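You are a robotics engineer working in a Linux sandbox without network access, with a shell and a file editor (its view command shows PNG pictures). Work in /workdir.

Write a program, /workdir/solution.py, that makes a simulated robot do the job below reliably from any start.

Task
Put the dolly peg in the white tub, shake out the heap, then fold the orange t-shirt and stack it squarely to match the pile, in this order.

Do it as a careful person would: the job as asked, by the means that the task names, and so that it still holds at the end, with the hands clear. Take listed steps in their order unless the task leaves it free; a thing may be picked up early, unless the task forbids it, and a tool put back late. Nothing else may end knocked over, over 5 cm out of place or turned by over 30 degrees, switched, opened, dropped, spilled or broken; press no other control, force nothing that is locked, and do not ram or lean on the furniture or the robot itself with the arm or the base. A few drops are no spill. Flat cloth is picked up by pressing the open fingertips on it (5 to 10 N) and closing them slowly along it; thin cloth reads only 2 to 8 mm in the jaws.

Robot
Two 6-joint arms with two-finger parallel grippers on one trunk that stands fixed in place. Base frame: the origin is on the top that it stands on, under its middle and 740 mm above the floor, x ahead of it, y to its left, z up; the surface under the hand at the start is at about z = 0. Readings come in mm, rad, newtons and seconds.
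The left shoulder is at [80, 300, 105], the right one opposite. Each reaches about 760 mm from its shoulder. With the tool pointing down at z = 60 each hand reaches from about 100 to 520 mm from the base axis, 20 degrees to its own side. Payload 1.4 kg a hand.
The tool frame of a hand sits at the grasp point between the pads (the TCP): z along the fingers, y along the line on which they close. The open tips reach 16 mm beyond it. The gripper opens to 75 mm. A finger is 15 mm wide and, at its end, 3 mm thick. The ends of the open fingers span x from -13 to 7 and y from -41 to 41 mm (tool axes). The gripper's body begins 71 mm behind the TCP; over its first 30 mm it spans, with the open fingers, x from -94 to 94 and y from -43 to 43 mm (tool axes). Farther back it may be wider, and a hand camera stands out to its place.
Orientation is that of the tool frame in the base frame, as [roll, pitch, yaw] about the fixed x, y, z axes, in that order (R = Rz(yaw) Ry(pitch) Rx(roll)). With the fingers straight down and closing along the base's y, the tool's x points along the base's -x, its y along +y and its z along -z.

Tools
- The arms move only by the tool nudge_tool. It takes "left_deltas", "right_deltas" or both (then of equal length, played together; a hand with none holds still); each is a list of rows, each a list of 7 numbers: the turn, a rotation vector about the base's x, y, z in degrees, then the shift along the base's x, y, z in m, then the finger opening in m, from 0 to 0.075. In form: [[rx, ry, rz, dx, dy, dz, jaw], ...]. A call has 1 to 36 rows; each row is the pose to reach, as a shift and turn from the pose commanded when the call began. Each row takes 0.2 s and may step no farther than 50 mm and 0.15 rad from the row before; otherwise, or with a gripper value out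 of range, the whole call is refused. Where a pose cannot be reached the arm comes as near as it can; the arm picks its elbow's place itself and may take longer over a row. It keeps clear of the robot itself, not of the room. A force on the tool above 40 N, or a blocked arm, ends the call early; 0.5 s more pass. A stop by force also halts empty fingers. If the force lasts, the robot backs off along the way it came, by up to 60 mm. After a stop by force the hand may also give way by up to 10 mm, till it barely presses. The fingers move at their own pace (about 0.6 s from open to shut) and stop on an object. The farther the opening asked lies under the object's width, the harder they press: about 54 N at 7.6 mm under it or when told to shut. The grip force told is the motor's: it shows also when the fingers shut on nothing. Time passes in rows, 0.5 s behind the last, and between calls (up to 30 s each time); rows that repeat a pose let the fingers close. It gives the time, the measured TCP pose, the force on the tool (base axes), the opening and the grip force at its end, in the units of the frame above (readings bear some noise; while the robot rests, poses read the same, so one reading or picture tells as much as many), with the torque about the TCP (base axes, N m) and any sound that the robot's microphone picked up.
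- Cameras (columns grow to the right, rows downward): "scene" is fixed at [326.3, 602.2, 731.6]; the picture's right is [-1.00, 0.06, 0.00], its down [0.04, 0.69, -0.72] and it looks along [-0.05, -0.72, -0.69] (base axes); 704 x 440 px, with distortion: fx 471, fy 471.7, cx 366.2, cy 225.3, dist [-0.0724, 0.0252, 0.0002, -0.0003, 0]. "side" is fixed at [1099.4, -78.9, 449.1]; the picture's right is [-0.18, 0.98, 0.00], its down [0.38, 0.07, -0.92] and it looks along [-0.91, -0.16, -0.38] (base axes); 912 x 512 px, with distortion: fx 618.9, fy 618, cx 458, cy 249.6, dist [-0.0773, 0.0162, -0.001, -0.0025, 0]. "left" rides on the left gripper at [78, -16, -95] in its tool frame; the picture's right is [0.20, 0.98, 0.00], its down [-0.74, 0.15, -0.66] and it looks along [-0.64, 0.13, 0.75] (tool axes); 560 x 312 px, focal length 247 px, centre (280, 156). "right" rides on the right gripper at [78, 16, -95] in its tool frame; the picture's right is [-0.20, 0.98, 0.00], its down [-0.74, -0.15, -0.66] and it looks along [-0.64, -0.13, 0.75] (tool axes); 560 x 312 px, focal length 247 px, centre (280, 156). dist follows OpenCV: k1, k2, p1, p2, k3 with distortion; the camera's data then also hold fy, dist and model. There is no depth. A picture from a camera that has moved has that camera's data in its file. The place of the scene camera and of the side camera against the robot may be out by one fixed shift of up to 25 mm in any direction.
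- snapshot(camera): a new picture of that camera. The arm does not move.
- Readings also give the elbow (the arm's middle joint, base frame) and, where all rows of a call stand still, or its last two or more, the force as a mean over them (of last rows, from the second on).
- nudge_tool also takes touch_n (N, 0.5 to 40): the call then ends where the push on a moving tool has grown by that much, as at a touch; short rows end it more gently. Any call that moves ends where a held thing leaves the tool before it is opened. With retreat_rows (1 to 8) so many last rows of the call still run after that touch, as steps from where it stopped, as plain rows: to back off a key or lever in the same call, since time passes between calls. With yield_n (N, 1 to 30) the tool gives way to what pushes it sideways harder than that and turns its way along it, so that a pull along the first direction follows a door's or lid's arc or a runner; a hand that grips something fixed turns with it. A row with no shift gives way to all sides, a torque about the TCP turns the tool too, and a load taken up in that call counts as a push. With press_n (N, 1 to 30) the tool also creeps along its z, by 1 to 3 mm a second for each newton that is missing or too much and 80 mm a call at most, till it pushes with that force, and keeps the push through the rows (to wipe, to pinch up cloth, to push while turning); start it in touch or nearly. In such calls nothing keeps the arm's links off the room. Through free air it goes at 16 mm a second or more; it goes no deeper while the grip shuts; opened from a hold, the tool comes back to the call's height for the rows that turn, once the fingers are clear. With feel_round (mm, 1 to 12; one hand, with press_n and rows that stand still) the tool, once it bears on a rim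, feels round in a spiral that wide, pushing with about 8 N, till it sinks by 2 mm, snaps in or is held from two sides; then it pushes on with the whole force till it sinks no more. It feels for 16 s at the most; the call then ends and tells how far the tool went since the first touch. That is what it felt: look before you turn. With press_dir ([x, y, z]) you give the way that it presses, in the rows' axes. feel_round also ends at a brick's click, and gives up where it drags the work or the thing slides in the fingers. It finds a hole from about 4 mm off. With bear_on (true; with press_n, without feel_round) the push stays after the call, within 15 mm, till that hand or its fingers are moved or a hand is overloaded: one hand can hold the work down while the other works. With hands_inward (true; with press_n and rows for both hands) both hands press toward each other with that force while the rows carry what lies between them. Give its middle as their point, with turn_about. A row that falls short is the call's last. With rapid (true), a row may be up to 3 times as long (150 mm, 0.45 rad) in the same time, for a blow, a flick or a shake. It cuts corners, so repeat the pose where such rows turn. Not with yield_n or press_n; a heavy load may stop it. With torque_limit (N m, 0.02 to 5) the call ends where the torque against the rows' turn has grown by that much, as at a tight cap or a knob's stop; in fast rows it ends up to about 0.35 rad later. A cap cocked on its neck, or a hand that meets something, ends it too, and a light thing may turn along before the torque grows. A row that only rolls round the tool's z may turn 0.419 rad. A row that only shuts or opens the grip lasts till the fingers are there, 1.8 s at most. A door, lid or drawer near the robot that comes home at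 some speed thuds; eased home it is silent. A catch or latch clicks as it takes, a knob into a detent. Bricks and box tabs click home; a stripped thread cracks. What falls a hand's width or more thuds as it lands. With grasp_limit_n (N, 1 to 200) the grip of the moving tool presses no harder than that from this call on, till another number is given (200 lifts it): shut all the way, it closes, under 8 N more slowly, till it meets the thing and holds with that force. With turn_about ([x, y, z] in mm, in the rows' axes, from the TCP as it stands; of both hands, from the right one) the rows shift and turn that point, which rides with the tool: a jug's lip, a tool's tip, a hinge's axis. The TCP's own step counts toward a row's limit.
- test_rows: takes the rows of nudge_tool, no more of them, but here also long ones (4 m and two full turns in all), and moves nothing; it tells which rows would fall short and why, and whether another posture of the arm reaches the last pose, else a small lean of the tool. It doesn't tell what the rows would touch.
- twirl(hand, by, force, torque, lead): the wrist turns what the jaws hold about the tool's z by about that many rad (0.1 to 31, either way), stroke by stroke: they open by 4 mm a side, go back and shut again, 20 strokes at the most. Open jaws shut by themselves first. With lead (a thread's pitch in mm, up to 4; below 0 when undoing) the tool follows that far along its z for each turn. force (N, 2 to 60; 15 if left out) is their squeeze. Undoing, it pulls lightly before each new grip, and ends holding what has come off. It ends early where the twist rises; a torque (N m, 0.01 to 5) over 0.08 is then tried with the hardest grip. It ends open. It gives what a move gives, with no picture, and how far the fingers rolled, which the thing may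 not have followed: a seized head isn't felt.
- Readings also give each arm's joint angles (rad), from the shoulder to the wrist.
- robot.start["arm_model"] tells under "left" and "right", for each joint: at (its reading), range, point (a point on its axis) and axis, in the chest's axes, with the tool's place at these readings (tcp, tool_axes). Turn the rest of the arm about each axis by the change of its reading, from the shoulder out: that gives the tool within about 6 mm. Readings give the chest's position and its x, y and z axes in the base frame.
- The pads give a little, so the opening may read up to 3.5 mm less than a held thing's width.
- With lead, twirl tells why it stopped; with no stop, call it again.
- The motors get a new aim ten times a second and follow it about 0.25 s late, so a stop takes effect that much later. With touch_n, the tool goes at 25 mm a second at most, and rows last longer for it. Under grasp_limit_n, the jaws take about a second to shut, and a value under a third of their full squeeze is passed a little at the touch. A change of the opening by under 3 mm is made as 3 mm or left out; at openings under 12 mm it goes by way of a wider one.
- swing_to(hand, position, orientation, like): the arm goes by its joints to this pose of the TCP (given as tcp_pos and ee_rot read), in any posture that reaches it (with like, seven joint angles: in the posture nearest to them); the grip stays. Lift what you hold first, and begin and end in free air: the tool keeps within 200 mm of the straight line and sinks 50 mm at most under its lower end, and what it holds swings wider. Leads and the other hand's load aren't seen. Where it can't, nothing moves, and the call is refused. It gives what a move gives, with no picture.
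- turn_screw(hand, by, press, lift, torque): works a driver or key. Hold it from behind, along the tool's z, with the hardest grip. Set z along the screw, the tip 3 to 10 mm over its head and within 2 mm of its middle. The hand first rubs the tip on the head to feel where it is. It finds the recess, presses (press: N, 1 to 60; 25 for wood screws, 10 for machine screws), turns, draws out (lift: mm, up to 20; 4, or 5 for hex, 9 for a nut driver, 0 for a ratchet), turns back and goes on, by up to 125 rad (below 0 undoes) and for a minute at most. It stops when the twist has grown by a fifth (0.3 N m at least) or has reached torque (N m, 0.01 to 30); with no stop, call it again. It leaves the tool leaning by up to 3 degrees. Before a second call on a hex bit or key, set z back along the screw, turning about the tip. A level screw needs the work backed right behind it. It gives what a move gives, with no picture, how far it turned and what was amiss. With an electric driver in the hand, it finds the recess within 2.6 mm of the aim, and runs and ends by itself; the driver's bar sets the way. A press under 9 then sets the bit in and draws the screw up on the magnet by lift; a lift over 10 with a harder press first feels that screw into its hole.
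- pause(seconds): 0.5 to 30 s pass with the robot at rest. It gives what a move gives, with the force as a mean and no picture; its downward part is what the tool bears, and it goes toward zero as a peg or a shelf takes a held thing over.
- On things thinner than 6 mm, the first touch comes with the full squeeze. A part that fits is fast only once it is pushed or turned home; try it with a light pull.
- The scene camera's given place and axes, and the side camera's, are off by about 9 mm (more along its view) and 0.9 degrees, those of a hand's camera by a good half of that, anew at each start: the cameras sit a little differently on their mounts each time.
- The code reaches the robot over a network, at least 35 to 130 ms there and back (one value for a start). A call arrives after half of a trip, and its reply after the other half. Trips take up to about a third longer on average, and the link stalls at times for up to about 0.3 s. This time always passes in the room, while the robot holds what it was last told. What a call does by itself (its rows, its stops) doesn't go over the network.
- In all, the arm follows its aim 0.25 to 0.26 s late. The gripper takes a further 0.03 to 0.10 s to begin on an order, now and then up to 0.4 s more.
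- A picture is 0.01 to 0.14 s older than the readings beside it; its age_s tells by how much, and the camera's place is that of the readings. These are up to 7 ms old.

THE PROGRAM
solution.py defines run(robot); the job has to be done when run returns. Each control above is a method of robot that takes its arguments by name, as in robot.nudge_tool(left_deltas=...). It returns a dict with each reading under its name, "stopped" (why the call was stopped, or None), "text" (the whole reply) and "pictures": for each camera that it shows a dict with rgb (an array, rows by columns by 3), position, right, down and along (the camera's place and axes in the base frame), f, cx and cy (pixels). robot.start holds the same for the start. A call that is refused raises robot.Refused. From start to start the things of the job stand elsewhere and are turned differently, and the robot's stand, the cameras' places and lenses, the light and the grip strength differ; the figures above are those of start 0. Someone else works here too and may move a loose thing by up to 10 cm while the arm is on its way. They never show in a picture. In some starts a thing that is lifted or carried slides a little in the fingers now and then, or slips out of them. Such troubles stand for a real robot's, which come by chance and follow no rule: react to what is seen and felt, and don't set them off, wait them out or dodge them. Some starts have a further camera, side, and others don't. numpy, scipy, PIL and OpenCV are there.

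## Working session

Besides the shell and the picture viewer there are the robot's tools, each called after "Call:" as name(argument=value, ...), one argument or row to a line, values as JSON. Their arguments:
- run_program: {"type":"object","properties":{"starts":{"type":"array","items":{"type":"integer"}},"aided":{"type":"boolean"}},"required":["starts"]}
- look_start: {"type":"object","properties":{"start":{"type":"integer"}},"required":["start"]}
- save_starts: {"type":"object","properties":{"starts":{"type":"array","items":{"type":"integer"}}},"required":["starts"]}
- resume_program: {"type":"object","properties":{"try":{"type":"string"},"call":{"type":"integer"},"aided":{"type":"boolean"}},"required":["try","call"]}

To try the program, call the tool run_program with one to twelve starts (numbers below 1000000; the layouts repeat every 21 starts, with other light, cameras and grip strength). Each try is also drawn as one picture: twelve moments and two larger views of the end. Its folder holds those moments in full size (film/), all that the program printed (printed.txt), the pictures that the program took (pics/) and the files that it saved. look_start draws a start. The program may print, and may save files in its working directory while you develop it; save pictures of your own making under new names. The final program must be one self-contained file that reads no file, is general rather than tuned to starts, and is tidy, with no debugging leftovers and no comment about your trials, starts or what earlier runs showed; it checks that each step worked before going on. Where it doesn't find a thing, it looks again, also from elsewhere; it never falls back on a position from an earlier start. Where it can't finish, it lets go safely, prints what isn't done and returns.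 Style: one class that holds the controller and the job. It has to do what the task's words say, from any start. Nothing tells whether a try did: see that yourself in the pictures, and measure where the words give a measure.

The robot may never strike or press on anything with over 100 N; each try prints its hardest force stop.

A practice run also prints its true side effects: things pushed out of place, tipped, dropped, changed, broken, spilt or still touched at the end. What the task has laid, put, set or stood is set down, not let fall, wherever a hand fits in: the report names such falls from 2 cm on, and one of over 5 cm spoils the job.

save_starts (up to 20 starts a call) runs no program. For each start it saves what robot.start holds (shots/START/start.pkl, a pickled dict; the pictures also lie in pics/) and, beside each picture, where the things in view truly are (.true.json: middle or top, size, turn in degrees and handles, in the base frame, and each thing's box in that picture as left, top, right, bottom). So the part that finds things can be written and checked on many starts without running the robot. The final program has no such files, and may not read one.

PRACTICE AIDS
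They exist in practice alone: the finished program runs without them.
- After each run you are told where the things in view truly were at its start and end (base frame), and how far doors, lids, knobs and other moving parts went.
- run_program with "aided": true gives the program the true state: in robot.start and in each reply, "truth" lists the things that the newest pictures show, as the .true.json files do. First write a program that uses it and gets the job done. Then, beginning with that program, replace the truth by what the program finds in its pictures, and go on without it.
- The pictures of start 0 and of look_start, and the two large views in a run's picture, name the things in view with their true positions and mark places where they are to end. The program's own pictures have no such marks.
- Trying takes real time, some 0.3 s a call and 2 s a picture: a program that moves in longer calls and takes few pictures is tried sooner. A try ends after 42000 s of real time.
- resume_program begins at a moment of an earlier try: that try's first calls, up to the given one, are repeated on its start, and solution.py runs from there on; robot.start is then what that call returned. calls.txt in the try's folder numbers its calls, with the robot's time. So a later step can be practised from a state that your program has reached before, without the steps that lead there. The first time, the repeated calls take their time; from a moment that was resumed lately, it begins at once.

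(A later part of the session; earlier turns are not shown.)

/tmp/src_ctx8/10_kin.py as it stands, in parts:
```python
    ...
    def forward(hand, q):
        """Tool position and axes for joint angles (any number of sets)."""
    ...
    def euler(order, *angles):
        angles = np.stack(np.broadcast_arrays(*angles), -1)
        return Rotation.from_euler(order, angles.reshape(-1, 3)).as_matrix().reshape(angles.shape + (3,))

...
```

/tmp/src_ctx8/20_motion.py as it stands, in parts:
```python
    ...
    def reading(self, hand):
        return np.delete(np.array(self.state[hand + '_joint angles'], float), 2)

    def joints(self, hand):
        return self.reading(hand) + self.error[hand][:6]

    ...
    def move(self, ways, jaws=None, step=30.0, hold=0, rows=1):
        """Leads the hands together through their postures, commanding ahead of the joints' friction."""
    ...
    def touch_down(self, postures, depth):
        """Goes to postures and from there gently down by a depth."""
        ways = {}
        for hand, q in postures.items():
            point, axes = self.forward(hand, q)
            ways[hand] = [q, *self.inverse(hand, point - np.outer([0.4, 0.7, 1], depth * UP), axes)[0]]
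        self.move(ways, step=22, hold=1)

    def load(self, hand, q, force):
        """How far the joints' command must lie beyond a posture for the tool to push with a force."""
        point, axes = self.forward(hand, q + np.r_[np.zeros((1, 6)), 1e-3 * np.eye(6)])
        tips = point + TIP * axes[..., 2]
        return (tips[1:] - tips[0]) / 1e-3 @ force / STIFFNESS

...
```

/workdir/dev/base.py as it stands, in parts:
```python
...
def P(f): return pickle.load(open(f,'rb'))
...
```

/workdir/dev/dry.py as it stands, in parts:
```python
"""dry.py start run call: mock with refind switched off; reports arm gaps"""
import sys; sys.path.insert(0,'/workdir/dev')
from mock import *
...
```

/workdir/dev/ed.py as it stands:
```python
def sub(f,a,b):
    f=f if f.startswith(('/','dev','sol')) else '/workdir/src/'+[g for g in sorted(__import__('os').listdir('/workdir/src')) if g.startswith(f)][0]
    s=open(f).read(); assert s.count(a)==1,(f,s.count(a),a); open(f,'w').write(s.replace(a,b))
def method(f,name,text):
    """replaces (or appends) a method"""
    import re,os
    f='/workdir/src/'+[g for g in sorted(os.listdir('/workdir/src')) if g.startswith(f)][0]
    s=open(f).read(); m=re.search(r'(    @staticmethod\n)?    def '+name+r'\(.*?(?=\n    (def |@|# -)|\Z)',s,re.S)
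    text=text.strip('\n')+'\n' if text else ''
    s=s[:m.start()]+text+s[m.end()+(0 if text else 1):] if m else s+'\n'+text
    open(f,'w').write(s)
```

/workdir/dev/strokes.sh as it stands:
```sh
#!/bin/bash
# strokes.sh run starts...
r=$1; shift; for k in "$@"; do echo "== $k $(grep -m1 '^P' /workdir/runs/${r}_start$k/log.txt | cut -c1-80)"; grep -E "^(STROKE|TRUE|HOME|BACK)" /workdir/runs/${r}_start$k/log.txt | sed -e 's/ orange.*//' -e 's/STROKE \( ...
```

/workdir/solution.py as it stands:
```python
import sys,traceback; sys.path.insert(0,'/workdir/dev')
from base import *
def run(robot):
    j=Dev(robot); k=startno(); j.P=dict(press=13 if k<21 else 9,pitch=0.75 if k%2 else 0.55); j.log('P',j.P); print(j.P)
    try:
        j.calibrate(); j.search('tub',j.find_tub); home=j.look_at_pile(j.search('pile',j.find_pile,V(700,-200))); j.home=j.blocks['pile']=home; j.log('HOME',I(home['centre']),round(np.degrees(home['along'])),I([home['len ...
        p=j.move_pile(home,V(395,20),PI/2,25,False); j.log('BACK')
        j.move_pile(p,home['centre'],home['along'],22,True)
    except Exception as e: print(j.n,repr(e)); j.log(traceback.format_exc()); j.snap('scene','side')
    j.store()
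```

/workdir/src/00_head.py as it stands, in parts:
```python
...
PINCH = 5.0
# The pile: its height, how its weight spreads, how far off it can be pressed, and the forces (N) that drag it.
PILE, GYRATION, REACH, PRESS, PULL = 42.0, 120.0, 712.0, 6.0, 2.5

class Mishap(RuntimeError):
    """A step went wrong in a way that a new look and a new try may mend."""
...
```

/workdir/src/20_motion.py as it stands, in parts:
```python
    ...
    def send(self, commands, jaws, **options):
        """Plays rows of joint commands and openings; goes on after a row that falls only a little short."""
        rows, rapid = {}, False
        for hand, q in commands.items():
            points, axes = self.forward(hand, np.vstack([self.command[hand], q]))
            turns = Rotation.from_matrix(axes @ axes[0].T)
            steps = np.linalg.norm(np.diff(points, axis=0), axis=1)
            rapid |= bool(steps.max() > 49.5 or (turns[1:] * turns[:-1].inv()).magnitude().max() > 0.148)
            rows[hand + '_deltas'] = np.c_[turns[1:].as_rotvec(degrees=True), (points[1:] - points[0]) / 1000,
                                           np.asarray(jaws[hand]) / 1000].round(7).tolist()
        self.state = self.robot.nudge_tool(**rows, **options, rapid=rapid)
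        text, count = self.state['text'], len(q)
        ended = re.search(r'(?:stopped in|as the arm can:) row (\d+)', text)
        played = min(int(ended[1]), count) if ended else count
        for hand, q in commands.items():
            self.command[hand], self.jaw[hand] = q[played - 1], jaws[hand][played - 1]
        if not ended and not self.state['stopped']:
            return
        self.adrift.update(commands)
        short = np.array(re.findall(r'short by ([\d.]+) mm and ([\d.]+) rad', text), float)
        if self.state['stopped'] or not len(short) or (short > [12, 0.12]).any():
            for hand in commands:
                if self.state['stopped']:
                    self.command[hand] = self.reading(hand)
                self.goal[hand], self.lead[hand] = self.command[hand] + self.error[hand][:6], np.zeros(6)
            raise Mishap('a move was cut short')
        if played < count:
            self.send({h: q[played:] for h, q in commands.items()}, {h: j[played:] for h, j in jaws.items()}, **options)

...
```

Call:
run_program(
  starts=[3,6,8,13,16,20,27,29,37,41],
  aided=true,
)

```text
start 3: the program ran to its end; ended at 295 s after 212 calls; force stops 4, the hardest at 40 N; side effects: none; picture: runs/036_start3/film.png
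truly, at the start (base frame, mm): dolly peg middle [444.0, -224.0, 9.0], turned 10.0 degrees; dolly tub top [545.0, -240.0, 4.0], turned -1.0 degrees; orange t-shirt middle [254.0, -203.0, 32.0], its own corners (two of the hem, then the upper outer ends) [[250.0, -124.0, 1.0], [259.0, -196.0, 1.0], [156.0, -252.0, 1.0], [331.0, -148.0, 1.0]], the middle of its top edge [232.0, -287.0, 5.0], 21% lying open; white tub middle [545.0, -240.0, 23.0], turned -1.0 degrees; folded blue t-shirt middle [812.0, -163.0, 31.0], turned 30.0 degrees
truly, at the end (base frame, mm): dolly peg middle [444.0, -224.0, 9.0], turned 10.0 degrees; dolly tub top [545.0, -240.0, 4.0], turned -1.0 degrees; orange t-shirt middle [256.0, -201.0, 28.0], its own corners (two of the hem, then the upper outer ends) [[249.0, -124.0, 2.0], [255.0, -200.0, 2.0], [156.0, -252.0, 1.0], [331.0, -149.0, 1.0]], the middle of its top edge [232.0, -287.0, 5.0], 21% lying open; white tub middle [545.0, -240.0, 23.0], turned -1.0 degrees; folded blue t-shirt middle [821.0, -152.0, 31.0], turned 36.0 degrees; folded white t-shirt middle [808.0, -163.0, 10.0], turned 39.0 degrees
{'press': 13, 'pitch': 0.75}

start 6: the program ran to its end; ended at 317 s after 255 calls; force stops 14, the hardest at 51 N; side effects: tee pile was pushed out of place; picture: runs/036_start6/film.png
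truly, at the start (base frame, mm): dolly peg middle [446.0, -257.0, 9.0], turned 2.0 degrees; dolly tub top [544.0, -294.0, 4.0], turned 2.0 degrees; orange t-shirt middle [254.0, -203.0, 32.0], its own corners (two of the hem, then the upper outer ends) [[250.0, -124.0, 1.0], [259.0, -196.0, 1.0], [156.0, -252.0, 1.0], [331.0, -148.0, 1.0]], the middle of its top edge [232.0, -287.0, 5.0], 21% lying open; white tub middle [544.0, -294.0, 23.0], turned 2.0 degrees; folded blue t-shirt middle [763.0, -157.0, 31.0], turned 5.0 degrees; folded white t-shirt middle [768.0, -155.0, 10.0], turned 2.0 degrees
truly, at the end (base frame, mm): dolly peg middle [446.0, -257.0, 9.0], turned 2.0 degrees; dolly tub top [544.0, -294.0, 4.0], turned 2.0 degrees; orange t-shirt middle [254.0, -203.0, 32.0], its own corners (two of the hem, then the upper outer ends) [[250.0, -124.0, 1.0], [259.0, -196.0, 1.0], [156.0, -252.0, 1.0], [331.0, -148.0, 1.0]], the middle of its top edge [232.0, -287.0, 5.0], 21% lying open; folded blue t-shirt middle [388.0, 20.0, 31.0], turned 4.0 degrees; folded white t-shirt middle [399.0, 23.0, 10.0], turned 2.0 degrees; white tub middle [544.0, -294.0, 23.0], turned 2.0 degrees
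{'press': 13, 'pitch': 0.55}

start 8: the program ran to its end; ended at 347 s after 263 calls; force stops 14, the hardest at 49 N; side effects: tee pile was pushed out of place; picture: runs/036_start8/film.png
truly, at the start (base frame, mm): dolly peg middle [446.0, -225.0, 9.0], turned 15.0 degrees; dolly tub top [552.0, -299.0, 4.0], turned -3.0 degrees; orange t-shirt middle [254.0, -203.0, 32.0], its own corners (two of the hem, then the upper outer ends) [[250.0, -124.0, 1.0], [259.0, -196.0, 1.0], [156.0, -252.0, 1.0], [331.0, -148.0, 1.0]], the middle of its top edge [232.0, -287.0, 5.0], 21% lying open; white tub middle [552.0, -299.0, 23.0], turned -3.0 degrees; folded blue t-shirt middle [770.0, -216.0, 31.0], turned 27.0 degrees; folded white t-shirt middle [781.0, -214.0, 10.0], turned 24.0 degrees
truly, at the end (base frame, mm): dolly peg middle [446.0, -225.0, 9.0], turned 15.0 degrees; dolly tub top [552.0, -299.0, 4.0], turned -3.0 degrees; orange t-shirt middle [254.0, -203.0, 32.0], its own corners (two of the hem, then the upper outer ends) [[250.0, -124.0, 1.0], [259.0, -196.0, 1.0], [156.0, -252.0, 1.0], [331.0, -148.0, 1.0]], the middle of its top edge [232.0, -287.0, 5.0], 21% lying open; folded blue t-shirt middle [389.0, 22.0, 31.0], turned 7.0 degrees; folded white t-shirt middle [396.0, 22.0, 10.0], turned 5.0 degrees; white tub middle [552.0, -299.0, 23.0], turned -3.0 degrees
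{'press': 13, 'pitch': 0.55}

start 13: the program ran to its end; ended at 269 s after 203 calls; force stops 9, the hardest at 40 N; side effects: tee pile was pushed out of place; picture: runs/036_start13/film.png
truly, at the start (base frame, mm): dolly peg middle [452.0, -244.0, 9.0], turned 11.0 degrees; dolly tub top [550.0, -255.0, 4.0], turned 4.0 degrees; orange t-shirt middle [254.0, -203.0, 32.0], its own corners (two of the hem, then the upper outer ends) [[250.0, -124.0, 1.0], [259.0, -196.0, 1.0], [156.0, -252.0, 1.0], [331.0, -148.0, 1.0]], the middle of its top edge [232.0, -287.0, 5.0], 21% lying open; white tub middle [550.0, -255.0, 23.0], turned 4.0 degrees; folded blue t-shirt middle [734.0, -267.0, 31.0], turned 7.0 degrees; folded white t-shirt middle [738.0, -265.0, 10.0], turned 4.0 degrees
truly, at the end (base frame, mm): dolly peg middle [452.0, -244.0, 9.0], turned 11.0 degrees; dolly tub top [550.0, -255.0, 4.0], turned 4.0 degrees; orange t-shirt middle [254.0, -203.0, 32.0], its own corners (two of the hem, then the upper outer ends) [[250.0, -124.0, 1.0], [259.0, -196.0, 1.0], [156.0, -252.0, 1.0], [331.0, -148.0, 1.0]], the middle of its top edge [232.0, -287.0, 5.0], 21% lying open; folded blue t-shirt middle [397.0, 26.0, 31.0], turned 9.0 degrees; folded white t-shirt middle [403.0, 28.0, 10.0], turned 6.0 degrees; white tub middle [550.0, -255.0, 23.0], turned 4.0 degrees
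{'press': 13, 'pitch': 0.75}
201 Mishap('a move was cut short')

start 16: the program ran to its end; ended at 355 s after 277 calls; force stops 14, the hardest at 54 N; side effects: tee pile was pushed out of place; picture: runs/036_start16/film.png
truly, at the start (base frame, mm): dolly peg middle [444.0, -259.0, 9.0], turned -5.0 degrees; dolly tub top [554.0, -298.0, 4.0], turned 15.0 degrees; orange t-shirt middle [236.0, -197.0, 32.0], its own corners (two of the hem, then the upper outer ends) [[240.0, -276.0, 1.0], [231.0, -204.0, 1.0], [334.0, -148.0, 1.0], [159.0, -252.0, 1.0]], the middle of its top edge [258.0, -113.0, 5.0], 21% lying open; white tub middle [554.0, -298.0, 23.0], turned 15.0 degrees; folded blue t-shirt middle [765.0, -226.0, 31.0], turned -3.0 degrees; folded white t-shirt middle [776.0, -228.0, 10.0], turned -5.0 degrees
truly, at the end (base frame, mm): dolly peg middle [444.0, -259.0, 9.0], turned -5.0 degrees; dolly tub top [554.0, -298.0, 4.0], turned 15.0 degrees; orange t-shirt middle [236.0, -197.0, 32.0], its own corners (two of the hem, then the upper outer ends) [[240.0, -276.0, 1.0], [231.0, -204.0, 1.0], [334.0, -148.0, 1.0], [159.0, -252.0, 1.0]], the middle of its top edge [258.0, -113.0, 5.0], 21% lying open; folded blue t-shirt middle [398.0, 8.0, 31.0], turned -3.0 degrees; folded white t-shirt middle [415.0, 7.0, 10.0], turned -5.0 degrees; white tub middle [554.0, -298.0, 23.0], turned 15.0 degrees
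{'press': 13, 'pitch': 0.55}

start 20: the program ran to its end; ended at 239 s after 181 calls; force stops 7, the hardest at 40 N; side effects: tee pile was pushed out of place; picture: runs/036_start20/film.png
truly, at the start (base frame, mm): dolly peg middle [435.0, -228.0, 9.0], turned -7.0 degrees; dolly tub top [549.0, -244.0, 4.0], turned 3.0 degrees; orange t-shirt middle [254.0, -203.0, 32.0], its own corners (two of the hem, then the upper outer ends) [[250.0, -124.0, 1.0], [259.0, -196.0, 1.0], [156.0, -252.0, 1.0], [331.0, -148.0, 1.0]], the middle of its top edge [232.0, -287.0, 5.0], 21% lying open; white tub middle [549.0, -244.0, 23.0], turned 3.0 degrees; folded blue t-shirt middle [800.0, -194.0, 31.0], turned 35.0 degrees; folded white t-shirt middle [811.0, -192.0, 10.0], turned 33.0 degrees
truly, at the end (base frame, mm): dolly peg middle [435.0, -228.0, 9.0], turned -7.0 degrees; dolly tub top [549.0, -244.0, 4.0], turned 3.0 degrees; orange t-shirt middle [254.0, -203.0, 32.0], its own corners (two of the hem, then the upper outer ends) [[250.0, -124.0, 1.0], [259.0, -196.0, 1.0], [156.0, -252.0, 1.0], [331.0, -148.0, 1.0]], the middle of its top edge [232.0, -287.0, 5.0], 21% lying open; folded blue t-shirt middle [490.0, 42.0, 31.0], turned 3.0 degrees; folded white t-shirt middle [496.0, 45.0, 10.0], turned 1.0 degrees; white tub middle [549.0, -244.0, 23.0], turned 3.0 degrees
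{'press': 13, 'pitch': 0.55}
179 Mishap('a move was cut short')

start 27: the program ran to its end; ended at 287 s after 228 calls; force stops 14, the hardest at 44 N; side effects: tee pile was pushed out of place; picture: runs/036_start27/film.png
truly, at the start (base frame, mm): dolly peg middle [446.0, -257.0, 9.0], turned 2.0 degrees; dolly tub top [544.0, -294.0, 4.0], turned 2.0 degrees; orange t-shirt middle [254.0, -203.0, 32.0], its own corners (two of the hem, then the upper outer ends) [[250.0, -124.0, 1.0], [259.0, -196.0, 1.0], [156.0, -252.0, 1.0], [331.0, -148.0, 1.0]], the middle of its top edge [232.0, -287.0, 5.0], 21% lying open; white tub middle [544.0, -294.0, 23.0], turned 2.0 degrees; folded blue t-shirt middle [763.0, -157.0, 31.0], turned 5.0 degrees; folded white t-shirt middle [768.0, -155.0, 10.0], turned 2.0 degrees
truly, at the end (base frame, mm): dolly peg middle [446.0, -257.0, 9.0], turned 2.0 degrees; dolly tub top [544.0, -294.0, 4.0], turned 2.0 degrees; orange t-shirt middle [254.0, -203.0, 32.0], its own corners (two of the hem, then the upper outer ends) [[250.0, -124.0, 1.0], [259.0, -196.0, 1.0], [156.0, -252.0, 1.0], [331.0, -148.0, 1.0]], the middle of its top edge [232.0, -287.0, 5.0], 21% lying open; folded blue t-shirt middle [399.0, 10.0, 31.0], turned -6.0 degrees; folded white t-shirt middle [417.0, 7.0, 10.0], turned -9.0 degrees; white tub middle [544.0, -294.0, 23.0], turned 2.0 degrees
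{'press': 9, 'pitch': 0.75}

start 29: the program ran to its end; ended at 310 s after 246 calls; force stops 14, the hardest at 52 N; side effects: tee pile was pushed out of place; picture: runs/036_start29/film.png
truly, at the start (base frame, mm): dolly peg middle [446.0, -225.0, 9.0], turned 15.0 degrees; dolly tub top [552.0, -299.0, 4.0], turned -3.0 degrees; orange t-shirt middle [254.0, -203.0, 32.0], its own corners (two of the hem, then the upper outer ends) [[250.0, -124.0, 1.0], [259.0, -196.0, 1.0], [156.0, -252.0, 1.0], [331.0, -148.0, 1.0]], the middle of its top edge [232.0, -287.0, 5.0], 21% lying open; white tub middle [552.0, -299.0, 23.0], turned -3.0 degrees; brass thumb nut middle [446.0, 336.0, -185.0], turned -180.0 degrees; brass thumb nut middle [500.0, 336.0, -185.0], turned -180.0 degrees; brass thumb nut middle [554.0, 336.0, -185.0], turned -180.0 degrees; fretwork board middle [527.0, 228.0, -190.0], turned 180.0 degrees; brass thumb nut middle [608.0, 336.0, -185.0], turned -180.0 degrees; folded blue t-shirt middle [770.0, -216.0, 31.0], turned 27.0 degrees; folded white t-shirt middle [781.0, -214.0, 10.0], turned 24.0 degrees
truly, at the end (base frame, mm): dolly peg middle [446.0, -225.0, 9.0], turned 15.0 degrees; dolly tub top [552.0, -299.0, 4.0], turned -3.0 degrees; orange t-shirt middle [254.0, -203.0, 32.0], its own corners (two of the hem, then the upper outer ends) [[250.0, -124.0, 1.0], [259.0, -196.0, 1.0], [156.0, -252.0, 1.0], [331.0, -148.0, 1.0]], the middle of its top edge [232.0, -287.0, 5.0], 21% lying open; folded blue t-shirt middle [389.0, 26.0, 31.0], turned 2.0 degrees; folded white t-shirt middle [399.0, 25.0, 10.0], turned 0.0 degrees; white tub middle [552.0, -299.0, 23.0], turned -3.0 degrees
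{'press': 9, 'pitch': 0.75}

start 37: the program ran to its end; ended at 325 s after 264 calls; force stops 14, the hardest at 58 N; side effects: tee pile was pushed out of place; picture: runs/036_start37/film.png
truly, at the start (base frame, mm): dolly peg middle [444.0, -259.0, 9.0], turned -5.0 degrees; dolly tub top [554.0, -298.0, 4.0], turned 15.0 degrees; orange t-shirt middle [236.0, -197.0, 32.0], its own corners (two of the hem, then the upper outer ends) [[240.0, -276.0, 1.0], [231.0, -204.0, 1.0], [334.0, -148.0, 1.0], [159.0, -252.0, 1.0]], the middle of its top edge [258.0, -113.0, 5.0], 21% lying open; white tub middle [554.0, -298.0, 23.0], turned 15.0 degrees; folded blue t-shirt middle [765.0, -226.0, 31.0], turned -3.0 degrees; folded white t-shirt middle [776.0, -228.0, 10.0], turned -5.0 degrees
truly, at the end (base frame, mm): dolly peg middle [444.0, -259.0, 9.0], turned -5.0 degrees; dolly tub top [554.0, -298.0, 4.0], turned 15.0 degrees; orange t-shirt middle [236.0, -197.0, 32.0], its own corners (two of the hem, then the upper outer ends) [[240.0, -276.0, 1.0], [231.0, -204.0, 1.0], [334.0, -148.0, 1.0], [159.0, -252.0, 1.0]], the middle of its top edge [258.0, -113.0, 5.0], 21% lying open; folded blue t-shirt middle [383.0, 26.0, 31.0], turned -8.0 degrees; folded white t-shirt middle [403.0, 24.0, 10.0], turned -10.0 degrees; white tub middle [554.0, -298.0, 23.0], turned 15.0 degrees
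{'press': 9, 'pitch': 0.75}

start 41: the program ran to its end; ended at 314 s after 246 calls; force stops 14, the hardest at 52 N; side effects: tee pile was pushed out of place; picture: runs/036_start41/film.png
truly, at the start (base frame, mm): dolly peg middle [435.0, -228.0, 9.0], turned -7.0 degrees; dolly tub top [549.0, -244.0, 4.0], turned 3.0 degrees; orange t-shirt middle [254.0, -203.0, 32.0], its own corners (two of the hem, then the upper outer ends) [[250.0, -124.0, 1.0], [259.0, -196.0, 1.0], [156.0, -252.0, 1.0], [331.0, -148.0, 1.0]], the middle of its top edge [232.0, -287.0, 5.0], 21% lying open; white tub middle [549.0, -244.0, 23.0], turned 3.0 degrees; folded blue t-shirt middle [800.0, -194.0, 31.0], turned 35.0 degrees; folded white t-shirt middle [811.0, -192.0, 10.0], turned 33.0 degrees
truly, at the end (base frame, mm): dolly peg middle [435.0, -228.0, 9.0], turned -7.0 degrees; dolly tub top [549.0, -244.0, 4.0], turned 3.0 degrees; orange t-shirt middle [254.0, -203.0, 32.0], its own corners (two of the hem, then the upper outer ends) [[250.0, -124.0, 1.0], [259.0, -196.0, 1.0], [156.0, -252.0, 1.0], [331.0, -148.0, 1.0]], the middle of its top edge [232.0, -287.0, 5.0], 21% lying open; folded blue t-shirt middle [410.0, 20.0, 31.0], turned 4.0 degrees; folded white t-shirt middle [420.0, 21.0, 10.0], turned 2.0 degrees; white tub middle [549.0, -244.0, 23.0], turned 3.0 degrees
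{'press': 9, 'pitch': 0.75}
```

```bash
cd /workdir; dev/strokes.sh 036 3 6 27 | awk '/^==/{n=0} /^BACK/{n=1} n&&n++>9{next} {print}'; sed -n '/^BACK/,$p' runs/036_start6/log.txt | head -12 | cut -c1-250; sed -n '/^BACK/,$p' runs/036_start27/log.txt | head -12 | cut -c1-250
```

```text
== 3 P {'press': 13, 'pitch': 0.75}
HOME (827,-153) 122 (222,186)  => b (812,-163) 30 w (823,-161) 28
r (827,-153) 122 at (749,-120) by (-63,110)  => b (748,-85) 18 w (753,-84) 15
r (763,-78) 110 at (709,-30) by (-110,110)  => b (661,10) 23 w (670,11) 20
r (673,16) 115 at (642,-1) by (-110,13)  => b (556,13) 22 w (566,16) 20
r (564,19) 112 at (580,-12) by (-110,-10)  => b (452,-7) 19 w (461,-4) 17
r (456,-4) 109 at (432,-77) by (-83,37)  => b (398,10) 4 w (408,12) 2
BACK l (401,12) 93 at (267,24) by (138,-8)  =>
r (496,-2) 88 at (363,8) by (137,-14)  => b (486,-7) -4 w (497,-7) -5
r (493,-4) 87 at (360,-31) by (138,-15)  => b (486,-7) -4 w (497,-7) -5
r (493,-5) 87 at (361,-8) by (136,3)  => b (506,-5) -3 w (517,-5) -4
r (535,-3) 86 at (403,3) by (138,-18)  => w (532,-4) -3 b (541,2) -5
r (550,2) 86 at (420,26) by (135,-29)  => b (642,-8) 0 w (630,-12) 2
r (651,-3) 92 at (519,1) by (133,-14)  => b (738,-8) 5 w (723,-13) 7
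l (749,-1) 97 at (687,142) by (-3,-138)  =>
l (772,-71) 112 at (665,47) by (24,-82)  =>
== 6 P {'press': 13, 'pitch': 0.55}
HOME (778,-144) 98 (226,185)  => b (763,-157) 5 w (768,-155) 2
r (778,-144) 98 at (719,-86) by (-79,110)  => b (696,-65) 6 w (701,-64) 4
r (708,-55) 100 at (664,-47) by (-108,31)  => b (589,-43) 8 w (595,-41) 5
r (598,-36) 98 at (568,-23) by (-110,78)  => b (499,23) 11 w (504,26) 9
r (504,30) 101 at (537,8) by (-110,-15)  => b (402,2) 9 w (408,5) 6
r (407,4) 100 at (364,-73) by (-29,31)  => b (388,20) 4 w (399,23) 2
BACK l (394,20) 96 at (258,56) by (139,2)  => b (388,20) 4 w (399,23) 2
l (395,24) 96 at (257,67) by (138,-4)  => b (388,20) 4 w (399,23) 2
l (395,24) 96 at (258,61) by (138,-3)  => b (388,20) 4 w (399,23) 2
l (395,24) 95 at (258,60) by (138,-6)  => b (388,20) 4 w (399,23) 2
l (395,24) 96 at (258,61) by (138,-6)  => b (388,20) 4 w (399,23) 2
l (395,23) 96 at (258,54) by (138,-3)  => b (388,20) 4 w (399,23) 2
l (394,24) 96 at (256,73) by (138,-3)  => b (388,20) 4 w (399,23) 2
l (394,24) 95 at (256,84) by (138,-7)  => b (388,20) 4 w (399,23) 2
l (394,24) 95 at (259,57) by (138,-5)  => b (388,20) 4 w (399,23) 2
== 27 P {'press': 9, 'pitch': 0.75}
HOME (776,-144) 97 (224,186)  => b (763,-157) 5 w (768,-155) 2
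r (776,-144) 97 at (713,-83) by (-83,108)  => b (691,-66) 8 w (696,-65) 5
r (702,-56) 100 at (668,-62) by (-110,97)  => b (592,16) 2 w (603,14) -1
r (597,20) 90 at (567,-1) by (-109,29)  => b (498,26) -11 w (514,21) -13
r (503,31) 81 at (521,54) by (-110,-8)  => b (399,10) -6 w (417,7) -9
BACK l (403,17) 84 at (273,60) by (135,-30)  => b (399,10) -6 w (417,7) -9
l (406,15) 86 at (276,49) by (136,-27)  => b (399,10) -6 w (417,7) -9
l (407,14) 87 at (276,50) by (137,-23)  => b (399,10) -6 w (417,7) -9
l (406,14) 86 at (275,36) by (137,-24)  => b (399,10) -6 w (417,7) -9
l (407,14) 87 at (275,34) by (136,-22)  => b (399,10) -6 w (417,7) -9
l (405,16) 84 at (276,54) by (135,-32)  => b (399,10) -6 w (417,7) -9
l (404,16) 84 at (274,46) by (136,-27)  => b (399,10) -6 w (417,7) -9
l (405,15) 84 at (273,35) by (138,-13)  => b (399,10) -6 w (417,7) -9
l (404,15) 84 at (276,66) by (134,-32)  => b (399,10) -6 w (417,7) -9
BACK
STROKE left pile (394,20) 96 (215,183) at (258,56) by (139,2) heading -45
[113] stroke<stroke t=140/238  |r (230,-365,339) e(-3,8,3) F(-2,1,-3) w=0.0
[114] stroke<stroke t=142/240  |l (240,61,40) e(-6,0,-9) F(-1,-1,1) w=0.0
[115] touch_down<stroke t=144/242 stopped in row 6 (left hand): the force on the tool passed its limit at 40 N (the readings are from after the stop); the commanded pose is now the measured one |l (245,58,15) e(0,0,0) F(2,0,-3) w=0.0
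     > stops so far: 1, the hardest at 40 N
     > stopped in row 6 (left hand): the force on the tool passed its limit at 40 N (the readings are from after the stop); the commanded pose is now the measured one
TRUE  blue (388,20) 4 white (399,23) 2 orange (210,-301,2) (354,-133,4) (306,-102,3) (137,-251,8) neck (232,-287,5)
[118] rise<move_pile t=145/246  |l (246,54,184) e(2,-4,14) F(1,1,-2) w=0.0
     > stops so far: 1, the hardest at 40 N
[119] search<look_at_pile t=148/248  |r (448,20,217) e(1,6,-3) F(-5,-1,-2) w=0.0
     > stops so far: 1, the hardest at 40 N
BACK
STROKE left pile (403,17) 84 (219,187) at (273,60) by (135,-30) heading -44
[85] stroke<stroke t=106/156  |r (232,-368,337) e(-1,6,1) F(0,0,1) w=0.0
[86] stroke<stroke t=109/159  |l (259,75,43) e(-3,8,-7) F(0,-1,2) w=0.0
[87] touch_down<stroke t=110/160 stopped in row 6 (left hand): the force on the tool passed its limit at 41 N (the readings are from after the stop); the commanded pose is now the measured one |l (266,68,17) e(0,0,0) F(0,-1,-2) w=0.0
     > stops so far: 1, the hardest at 41 N
     > stopped in row 6 (left hand): the force on the tool passed its limit at 41 N (the readings are from after the stop); the commanded pose is now the measured one
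TRUE  blue (399,10) -6 white (417,7) -9 orange (210,-301,2) (354,-133,4) (306,-102,3) (137,-251,8) neck (232,-287,5)
[90] rise<move_pile t=112/163  |l (269,59,185) e(3,-9,15) F(1,2,0) w=0.0
     > stops so far: 1, the hardest at 41 N
[91] search<look_at_pile t=114/166  |r (466,13,222) e(5,4,2) F(-4,-1,-3) w=0.0
     > stops so far: 1, the hardest at 41 N
```

```bash
cd /workdir; grep -B7 -m1 Traceback runs/036_start13/log.txt | cut -c1-420; echo; grep -B6 -m1 Traceback runs/036_start20/log.txt | cut -c1-420; echo; sed -n '/^BACK/,$p' runs/036_start3/log.txt | grep -E "stroke" | grep -v "(2[23].,3[67].\|(2[23].,-3[67]." | cut -c1-60,190-300 | head -40
```

```text
[198] rise<move_pile t=264/386  |l (247,44,184) e(3,-5,14) F(1,1,-1) w=0.0
     > stops so far: 9, the hardest at 40 N
[199] search<look_at_pile t=267/388  |r (507,43,228) e(53,36,7) F(-5,-2,-2) w=0.0
     > stops so far: 9, the hardest at 40 N
[201] search<look_at_pile t=268/390  |r (396,8,207) e(77,34,1) F(4,2,1) w=0.0
     > right hand out of reach, approached as far as the arm can: row 3 (row 3: joint 6 at its end (1 is at the shoulder); short by 13.0 mm and 0.087 rad)
     > stops so far: 9, the hardest at 40 N
Traceback (most recent call last):

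     > stops so far: 7, the hardest at 40 N
[177] search<look_at_pile t=238/349  |r (545,46,274) e(10,32,49) F(-4,-2,-2) w=0.0
     > stops so far: 7, the hardest at 40 N
[179] search<look_at_pile t=239/350  |r (448,26,234) e(49,30,31) F(4,3,3) w=0.0
     > right hand out of reach, approached as far as the arm can: row 3 (row 3: joint 4, 6 at its end (1 is at the shoulder); short by 21.0 mm and 0.14 rad)
     > stops so far: 7, the hardest at 40 N
Traceback (most recent call last):

[98] stroke<stroke t=130/195  |l (247,35,37) e(-8,5,-11) F(-
[99] touch_down<stroke t=132/197  |l (255,27,12) e(-1,-3,9) 
[100] stroke<stroke t=137/204  |l (390,19,13) e(-3,-2,2) F(-
[101] stroke<stroke t=139/207  |l (377,17,171) e(3,-5,12) F(
[110] stroke<stroke t=150/225  |r (345,-4,40) e(-6,-7,-10) F
[111] touch_down<stroke t=152/243  |r (353,4,13) e(1,1,9) F(
[112] stroke<stroke t=154/260 stopped in row 6 (right hand):e |r (375,1,14) e(0,0,0) F(0,-1,0) w=0.0
[121] stroke<stroke t=164/281  |r (342,-40,38) e(-7,-4,-12) 
[122] touch_down<stroke t=166/306  |r (349,-35,13) e(1,1,9) 
[123] stroke<stroke t=169/331 stopped in row 7 (right hand):e |r (369,-38,14) e(0,0,0) F(0,0,1) w=0.0
[132] stroke<stroke t=179/358  |r (340,-20,39) e(-9,-6,-10) 
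[133] touch_down<stroke t=181/373  |r (348,-12,13) e(-2,1,9)
[134] stroke<stroke t=184/399 stopped in row 11 (right hand)ne |r (419,-10,15) e(0,0,0) F(1,0,0) w=0.0
[143] stroke<stroke t=194/412  |r (380,-3,40) e(-12,-1,-10) 
[144] touch_down<stroke t=196/415  |r (389,-1,14) e(-2,1,10)
[145] stroke<stroke t=198/419 stopped in row 9 (right hand):e |r (436,-8,15) e(0,0,0) F(1,0,0) w=0.0
[154] stroke<stroke t=208/435  |r (397,16,37) e(-11,-4,-12) 
[155] touch_down<stroke t=210/437  |r (404,24,14) e(-4,3,10)
[156] stroke<stroke t=214/445  |r (538,-7,14) e(-5,1,1) F(-5
[157] stroke<stroke t=216/448  |r (529,-2,168) e(5,1,8) F(0,
[166] stroke<stroke t=225/462  |r (501,-5,40) e(-8,-1,-11) F
[167] touch_down<stroke t=227/464  |r (508,-2,16) e(-1,2,11)
[168] stroke<stroke t=231/472  |r (638,-19,18) e(-4,-2,2) F(
[169] stroke<stroke t=233/476  |r (626,-15,161) e(4,1,0) F(0
[178] stroke<stroke t=244/490  |l (680,144,43) e(3,-3,-8) F(
[179] touch_down<stroke t=246/492  |l (682,144,17) e(6,-3,12
[180] stroke<stroke t=250/497  |l (677,19,19) e(3,10,3) F(-1
[181] stroke<stroke t=252/500  |l (686,35,175) e(12,6,15) F(
[182] stroke<stroke t=254/502  |l (229,382,330) e(-4,9,-6) F
[190] stroke<stroke t=265/516  |l (653,51,43) e(0,0,-7) F(1,
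[191] touch_down<stroke t=267/518  |l (658,49,16) e(6,-2,12)
[192] stroke<stroke t=270/522  |l (680,-22,17) e(4,9,2) F(-8
[193] stroke<stroke t=272/525  |l (681,-7,156) e(10,5,-4) F(
[202] stroke<stroke t=284/540  |r (653,16,34) e(-9,3,-14) F(
[203] touch_down<stroke t=286/542  |r (661,18,14) e(-1,5,12)
[204] stroke<stroke t=289/547  |r (714,-78,28) e(1,4,13) F(-
[205] stroke<stroke t=291/550  |r (703,-58,160) e(0,6,2) F(-
```

```bash
cd /workdir; cat > /tmp/e4.py <<'EOF'
import sys; sys.path.insert(0,'/workdir/dev')
from ed import *
sub('20',"""            for hand in commands:
                if self.state['stopped']:
                    self.command[hand] = self.reading(hand)""","""            for hand in HANDS if self.state['stopped'] else commands:
                if self.state['stopped']:
                    self.command[hand] = self.reading(hand)""")
method('80','stroke','''
    def slide(self, hand, start, end, axes, height, press=0.0):
        """Draws shut fingertips along a line at a height or, with a force, pressed on what they find there."""
        def posture(point, z):
            return self.posture(hand, np.append(point, z), axes, ahead=TIP, floor=20.0)

        ahead = (end - start) / np.linalg.norm(end - start)
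        self.move({HANDS[hand == 'left']: PARK}, step=90)
        self.move({hand: [posture(start, z) for z in (150, height + 40)]}, {hand: 0.0}, step=90, hold=1)
        self.touch_down({hand: posture(start, height + 16)}, 22.0 if press else 14.0)
        point, turned = self.forward(hand, self.joints(hand))
        found = point[2] + TIP * turned[2, 2]
        if found > height + (22 if press else 14):
            raise Mishap('the fingers have come down on something else')
        height = found - 1 if press else height
        way = [posture(p, height) for p in np.linspace(start, end, 2 + int(np.linalg.norm(end - start) / 50))]
        loaded = [q + self.load(hand, q, press * np.append(0.3 * ahead, -1)) for q in way]
        self.move({hand: [way[0] + self.load(hand, way[0], -press * UP), *loaded]}, step=14, hold=1)
        back = end if press else end - 25 * ahead
        self.move({hand: [way[-1], posture(back, height + 25), posture(back, 150)]}, step=45)
        if hand == 'left':
            self.move({hand: PARK}, step=90)

    def stroke(self, pile, hand, start, end, heading, pushed):
        """Pushes the lowest shirt just above the table, or drags the pile by its top, where only steep fingers hold."""
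        if not pushed:
            return self.slide(hand, start, end, self.euler('ZYZ', heading, PI / 2 + 1.1, -1.9 * SIDE[hand]), pile['height'], PRESS)
        contact = start + 40 * (end - start) / np.linalg.norm(end - start)
        self.blocks['pile'] = pile
        q = self.posture(hand, np.append(contact, 9.0), self.euler('ZYZ', heading, PI / 2 + self.P['pitch'], -1.65 * SIDE[hand]), ahead=TIP, floor=20.0)
        del self.blocks['pile']
        return self.slide(hand, start, end, self.forward(hand, q)[1], self.P['z'])
''')
sub('00',"PILE, GYRATION, REACH, PRESS, PULL = 42.0, 120.0, 712.0, 6.0, 2.5","PILE, GYRATION, REACH, PRESS = 42.0, 120.0, 712.0, 12.0")
sub('00',"and the forces (N) that drag it","and with what force (N)")
sub('solution.py',"j.P=dict(press=13 if k<21 else 9,pitch=0.75 if k%2 else 0.55)","j.P=dict(z=9 if k<21 else 12,pitch=0.72 if k%2 else 0.58)")
EOF
python3 /tmp/e4.py; python3 dev/dry.py 3 2>&1 | tail -5 | cut -c1-200
```

```text
                                                                   ~~~~~~~~^^^^^^^^^^^^^^^^^^^^^^^^^^^^^^^^
  File "job", line 590, in search
RuntimeError: the pile was not found
```

Call:
run_program(
  starts=[3,8,13,16,20,21,23,28],
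  aided=true,
)

```text
start 3: the program ran to its end; ended at 351 s after 262 calls; force stops 0; side effects: none; picture: runs/037_start3/film.png
truly, at the start (base frame, mm): dolly peg middle [444.0, -224.0, 9.0], turned 10.0 degrees; dolly tub top [545.0, -240.0, 4.0], turned -1.0 degrees; orange t-shirt middle [254.0, -203.0, 32.0], its own corners (two of the hem, then the upper outer ends) [[250.0, -124.0, 1.0], [259.0, -196.0, 1.0], [156.0, -252.0, 1.0], [331.0, -148.0, 1.0]], the middle of its top edge [232.0, -287.0, 5.0], 21% lying open; white tub middle [545.0, -240.0, 23.0], turned -1.0 degrees; folded blue t-shirt middle [812.0, -163.0, 31.0], turned 30.0 degrees
truly, at the end (base frame, mm): dolly peg middle [444.0, -224.0, 9.0], turned 10.0 degrees; dolly tub top [545.0, -240.0, 4.0], turned -1.0 degrees; orange t-shirt middle [254.0, -203.0, 32.0], its own corners (two of the hem, then the upper outer ends) [[250.0, -124.0, 1.0], [259.0, -196.0, 1.0], [156.0, -252.0, 1.0], [331.0, -148.0, 1.0]], the middle of its top edge [232.0, -287.0, 5.0], 21% lying open; white tub middle [545.0, -240.0, 23.0], turned -1.0 degrees; folded white t-shirt middle [847.0, -134.0, 10.0], turned 19.0 degrees; folded blue t-shirt middle [867.0, -135.0, 31.0], turned 11.0 degrees
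{'z': 9, 'pitch': 0.72}

start 8: the program ran to its end; ended at 330 s after 248 calls; force stops 4, the hardest at 75 N; side effects: tee pile was pushed out of place; tee pile was pushed out of place; picture: runs/037_start8/film.png
truly, at the start (base frame, mm): dolly peg middle [446.0, -225.0, 9.0], turned 15.0 degrees; dolly tub top [552.0, -299.0, 4.0], turned -3.0 degrees; orange t-shirt middle [254.0, -203.0, 32.0], its own corners (two of the hem, then the upper outer ends) [[250.0, -124.0, 1.0], [259.0, -196.0, 1.0], [156.0, -252.0, 1.0], [331.0, -148.0, 1.0]], the middle of its top edge [232.0, -287.0, 5.0], 21% lying open; white tub middle [552.0, -299.0, 23.0], turned -3.0 degrees; folded blue t-shirt middle [770.0, -216.0, 31.0], turned 27.0 degrees; folded white t-shirt middle [781.0, -214.0, 10.0], turned 24.0 degrees
truly, at the end (base frame, mm): dolly peg middle [446.0, -225.0, 9.0], turned 15.0 degrees; dolly tub top [552.0, -299.0, 4.0], turned -3.0 degrees; orange t-shirt middle [257.0, -201.0, 27.0], its own corners (two of the hem, then the upper outer ends) [[250.0, -124.0, 1.0], [256.0, -198.0, 1.0], [156.0, -252.0, 1.0], [331.0, -148.0, 1.0]], the middle of its top edge [232.0, -287.0, 5.0], 21% lying open; folded white t-shirt middle [680.0, -100.0, 10.0], turned 28.0 degrees; folded blue t-shirt middle [729.0, -159.0, 31.0], turned 18.0 degrees; white tub middle [552.0, -299.0, 23.0], turned -3.0 degrees
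{'z': 9, 'pitch': 0.58}

start 13: the program ran to its end; ended at 403 s after 299 calls; force stops 1, the hardest at 40 N; side effects: tee pile was pushed out of place; picture: runs/037_start13/film.png
truly, at the start (base frame, mm): dolly peg middle [452.0, -244.0, 9.0], turned 11.0 degrees; dolly tub top [550.0, -255.0, 4.0], turned 4.0 degrees; orange t-shirt middle [254.0, -203.0, 32.0], its own corners (two of the hem, then the upper outer ends) [[250.0, -124.0, 1.0], [259.0, -196.0, 1.0], [156.0, -252.0, 1.0], [331.0, -148.0, 1.0]], the middle of its top edge [232.0, -287.0, 5.0], 21% lying open; white tub middle [550.0, -255.0, 23.0], turned 4.0 degrees; folded blue t-shirt middle [734.0, -267.0, 31.0], turned 7.0 degrees; folded white t-shirt middle [738.0, -265.0, 10.0], turned 4.0 degrees
truly, at the end (base frame, mm): dolly peg middle [452.0, -244.0, 9.0], turned 11.0 degrees; dolly tub top [550.0, -255.0, 4.0], turned 4.0 degrees; orange t-shirt middle [254.0, -203.0, 32.0], its own corners (two of the hem, then the upper outer ends) [[250.0, -124.0, 1.0], [259.0, -196.0, 1.0], [156.0, -252.0, 1.0], [331.0, -148.0, 1.0]], the middle of its top edge [232.0, -287.0, 5.0], 21% lying open; white tub middle [550.0, -255.0, 23.0], turned 4.0 degrees; folded blue t-shirt middle [861.0, -110.0, 31.0], turned -1.0 degrees; folded white t-shirt middle [869.0, -107.0, 10.0], turned -4.0 degrees
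{'z': 9, 'pitch': 0.72}

start 16: the program ran to its end; ended at 363 s after 276 calls; force stops 14, the hardest at 72 N; side effects: tee pile was pushed out of place; picture: runs/037_start16/film.png
truly, at the start (base frame, mm): dolly peg middle [444.0, -259.0, 9.0], turned -5.0 degrees; dolly tub top [554.0, -298.0, 4.0], turned 15.0 degrees; orange t-shirt middle [236.0, -197.0, 32.0], its own corners (two of the hem, then the upper outer ends) [[240.0, -276.0, 1.0], [231.0, -204.0, 1.0], [334.0, -148.0, 1.0], [159.0, -252.0, 1.0]], the middle of its top edge [258.0, -113.0, 5.0], 21% lying open; white tub middle [554.0, -298.0, 23.0], turned 15.0 degrees; folded blue t-shirt middle [765.0, -226.0, 31.0], turned -3.0 degrees; folded white t-shirt middle [776.0, -228.0, 10.0], turned -5.0 degrees
truly, at the end (base frame, mm): dolly peg middle [444.0, -259.0, 9.0], turned -5.0 degrees; dolly tub top [554.0, -298.0, 4.0], turned 15.0 degrees; orange t-shirt middle [236.0, -197.0, 32.0], its own corners (two of the hem, then the upper outer ends) [[240.0, -276.0, 1.0], [231.0, -204.0, 1.0], [334.0, -148.0, 1.0], [159.0, -252.0, 1.0]], the middle of its top edge [258.0, -113.0, 5.0], 21% lying open; folded blue t-shirt middle [403.0, 6.0, 31.0], turned -3.0 degrees; folded white t-shirt middle [420.0, 5.0, 10.0], turned -5.0 degrees; white tub middle [554.0, -298.0, 23.0], turned 15.0 degrees
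{'z': 9, 'pitch': 0.58}

start 20: the program ran to its end; ended at 279 s after 204 calls; force stops 0; side effects: none; picture: runs/037_start20/film.png
truly, at the start (base frame, mm): dolly peg middle [435.0, -228.0, 9.0], turned -7.0 degrees; dolly tub top [549.0, -244.0, 4.0], turned 3.0 degrees; orange t-shirt middle [254.0, -203.0, 32.0], its own corners (two of the hem, then the upper outer ends) [[250.0, -124.0, 1.0], [259.0, -196.0, 1.0], [156.0, -252.0, 1.0], [331.0, -148.0, 1.0]], the middle of its top edge [232.0, -287.0, 5.0], 21% lying open; white tub middle [549.0, -244.0, 23.0], turned 3.0 degrees; folded blue t-shirt middle [800.0, -194.0, 31.0], turned 35.0 degrees; folded white t-shirt middle [811.0, -192.0, 10.0], turned 33.0 degrees
truly, at the end (base frame, mm): dolly peg middle [435.0, -228.0, 9.0], turned -7.0 degrees; dolly tub top [549.0, -244.0, 4.0], turned 3.0 degrees; orange t-shirt middle [254.0, -203.0, 32.0], its own corners (two of the hem, then the upper outer ends) [[250.0, -124.0, 1.0], [259.0, -196.0, 1.0], [156.0, -252.0, 1.0], [331.0, -148.0, 1.0]], the middle of its top edge [232.0, -287.0, 5.0], 21% lying open; white tub middle [549.0, -244.0, 23.0], turned 3.0 degrees; folded blue t-shirt middle [796.0, -191.0, 31.0], turned 41.0 degrees; folded white t-shirt middle [797.0, -184.0, 10.0], turned 39.0 degrees
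{'z': 9, 'pitch': 0.58}

start 21: the program ran to its end; ended at 249 s after 177 calls; force stops 0; side effects: tee pile was pushed out of place; picture: runs/037_start21/film.png
truly, at the start (base frame, mm): dolly peg middle [442.0, -236.0, 9.0], turned -20.0 degrees; dolly tub top [552.0, -265.0, 4.0], turned -1.0 degrees; orange t-shirt middle [254.0, -203.0, 32.0], its own corners (two of the hem, then the upper outer ends) [[250.0, -124.0, 1.0], [259.0, -196.0, 1.0], [156.0, -252.0, 1.0], [331.0, -148.0, 1.0]], the middle of its top edge [232.0, -287.0, 5.0], 21% lying open; white tub middle [552.0, -265.0, 23.0], turned -1.0 degrees; folded blue t-shirt middle [807.0, -180.0, 31.0], turned -5.0 degrees; folded white t-shirt middle [819.0, -182.0, 10.0], turned -7.0 degrees
truly, at the end (base frame, mm): dolly peg middle [442.0, -236.0, 9.0], turned -20.0 degrees; dolly tub top [552.0, -265.0, 4.0], turned -1.0 degrees; orange t-shirt middle [254.0, -203.0, 32.0], its own corners (two of the hem, then the upper outer ends) [[250.0, -124.0, 1.0], [259.0, -196.0, 1.0], [156.0, -252.0, 1.0], [331.0, -148.0, 1.0]], the middle of its top edge [232.0, -287.0, 5.0], 21% lying open; folded white t-shirt middle [721.0, -68.0, 10.0], turned -23.0 degrees; folded blue t-shirt middle [754.0, -92.0, 31.0], turned -44.0 degrees; white tub middle [552.0, -265.0, 23.0], turned -1.0 degrees
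{'z': 12, 'pitch': 0.72}
175 Mishap('a move was cut short')

start 23: the program ran to its end; ended at 377 s after 281 calls; force stops 2, the hardest at 54 N; side effects: tee pile was pushed out of place; tee pile was pushed out of place; picture: runs/037_start23/film.png
truly, at the start (base frame, mm): dolly peg middle [447.0, -257.0, 9.0], turned -1.0 degrees; dolly tub top [536.0, -271.0, 4.0], turned 1.0 degrees; orange t-shirt middle [254.0, -203.0, 32.0], its own corners (two of the hem, then the upper outer ends) [[250.0, -124.0, 1.0], [259.0, -196.0, 1.0], [156.0, -252.0, 1.0], [331.0, -148.0, 1.0]], the middle of its top edge [232.0, -287.0, 5.0], 21% lying open; white tub middle [536.0, -271.0, 23.0], turned 1.0 degrees; folded blue t-shirt middle [763.0, -242.0, 31.0], turned 20.0 degrees; folded white t-shirt middle [769.0, -239.0, 10.0], turned 17.0 degrees
truly, at the end (base frame, mm): dolly peg middle [447.0, -257.0, 9.0], turned -1.0 degrees; dolly tub top [536.0, -271.0, 4.0], turned 1.0 degrees; orange t-shirt middle [255.0, -203.0, 31.0], its own corners (two of the hem, then the upper outer ends) [[250.0, -124.0, 1.0], [259.0, -196.0, 1.0], [156.0, -252.0, 1.0], [331.0, -148.0, 1.0]], the middle of its top edge [232.0, -287.0, 5.0], 21% lying open; folded blue t-shirt middle [706.0, -65.0, 31.0], turned 16.0 degrees; folded white t-shirt middle [648.0, -76.0, 10.0], turned -7.0 degrees; white tub middle [536.0, -271.0, 23.0], turned 1.0 degrees
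{'z': 12, 'pitch': 0.72}

start 28: the program ran to its end; ended at 319 s after 246 calls; force stops 0; side effects: tee pile was pushed out of place; tee pile was pushed out of place; picture: runs/037_start28/film.png
truly, at the start (base frame, mm): dolly peg middle [435.0, -298.0, 9.0], turned -18.0 degrees; dolly tub top [536.0, -287.0, 4.0], turned 0.0 degrees; orange t-shirt middle [254.0, -203.0, 32.0], its own corners (two of the hem, then the upper outer ends) [[250.0, -124.0, 1.0], [259.0, -196.0, 1.0], [156.0, -252.0, 1.0], [331.0, -148.0, 1.0]], the middle of its top edge [232.0, -287.0, 5.0], 21% lying open; white tub middle [536.0, -287.0, 23.0], turned 0.0 degrees; folded blue t-shirt middle [745.0, -189.0, 31.0], turned 17.0 degrees; folded white t-shirt middle [749.0, -187.0, 10.0], turned 14.0 degrees; slab glass board middle [97.0, 228.0, -196.0], turned 180.0 degrees
truly, at the end (base frame, mm): dolly peg middle [435.0, -298.0, 9.0], turned -18.0 degrees; dolly tub top [536.0, -287.0, 4.0], turned 0.0 degrees; orange t-shirt middle [254.0, -203.0, 32.0], its own corners (two of the hem, then the upper outer ends) [[250.0, -124.0, 1.0], [259.0, -196.0, 1.0], [156.0, -252.0, 1.0], [331.0, -148.0, 1.0]], the middle of its top edge [232.0, -287.0, 5.0], 21% lying open; folded white t-shirt middle [646.0, -52.0, 10.0], turned -23.0 degrees; folded blue t-shirt middle [740.0, -134.0, 27.0], turned 18.0 degrees; white tub middle [536.0, -287.0, 23.0], turned 0.0 degrees
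{'z': 12, 'pitch': 0.58}
```

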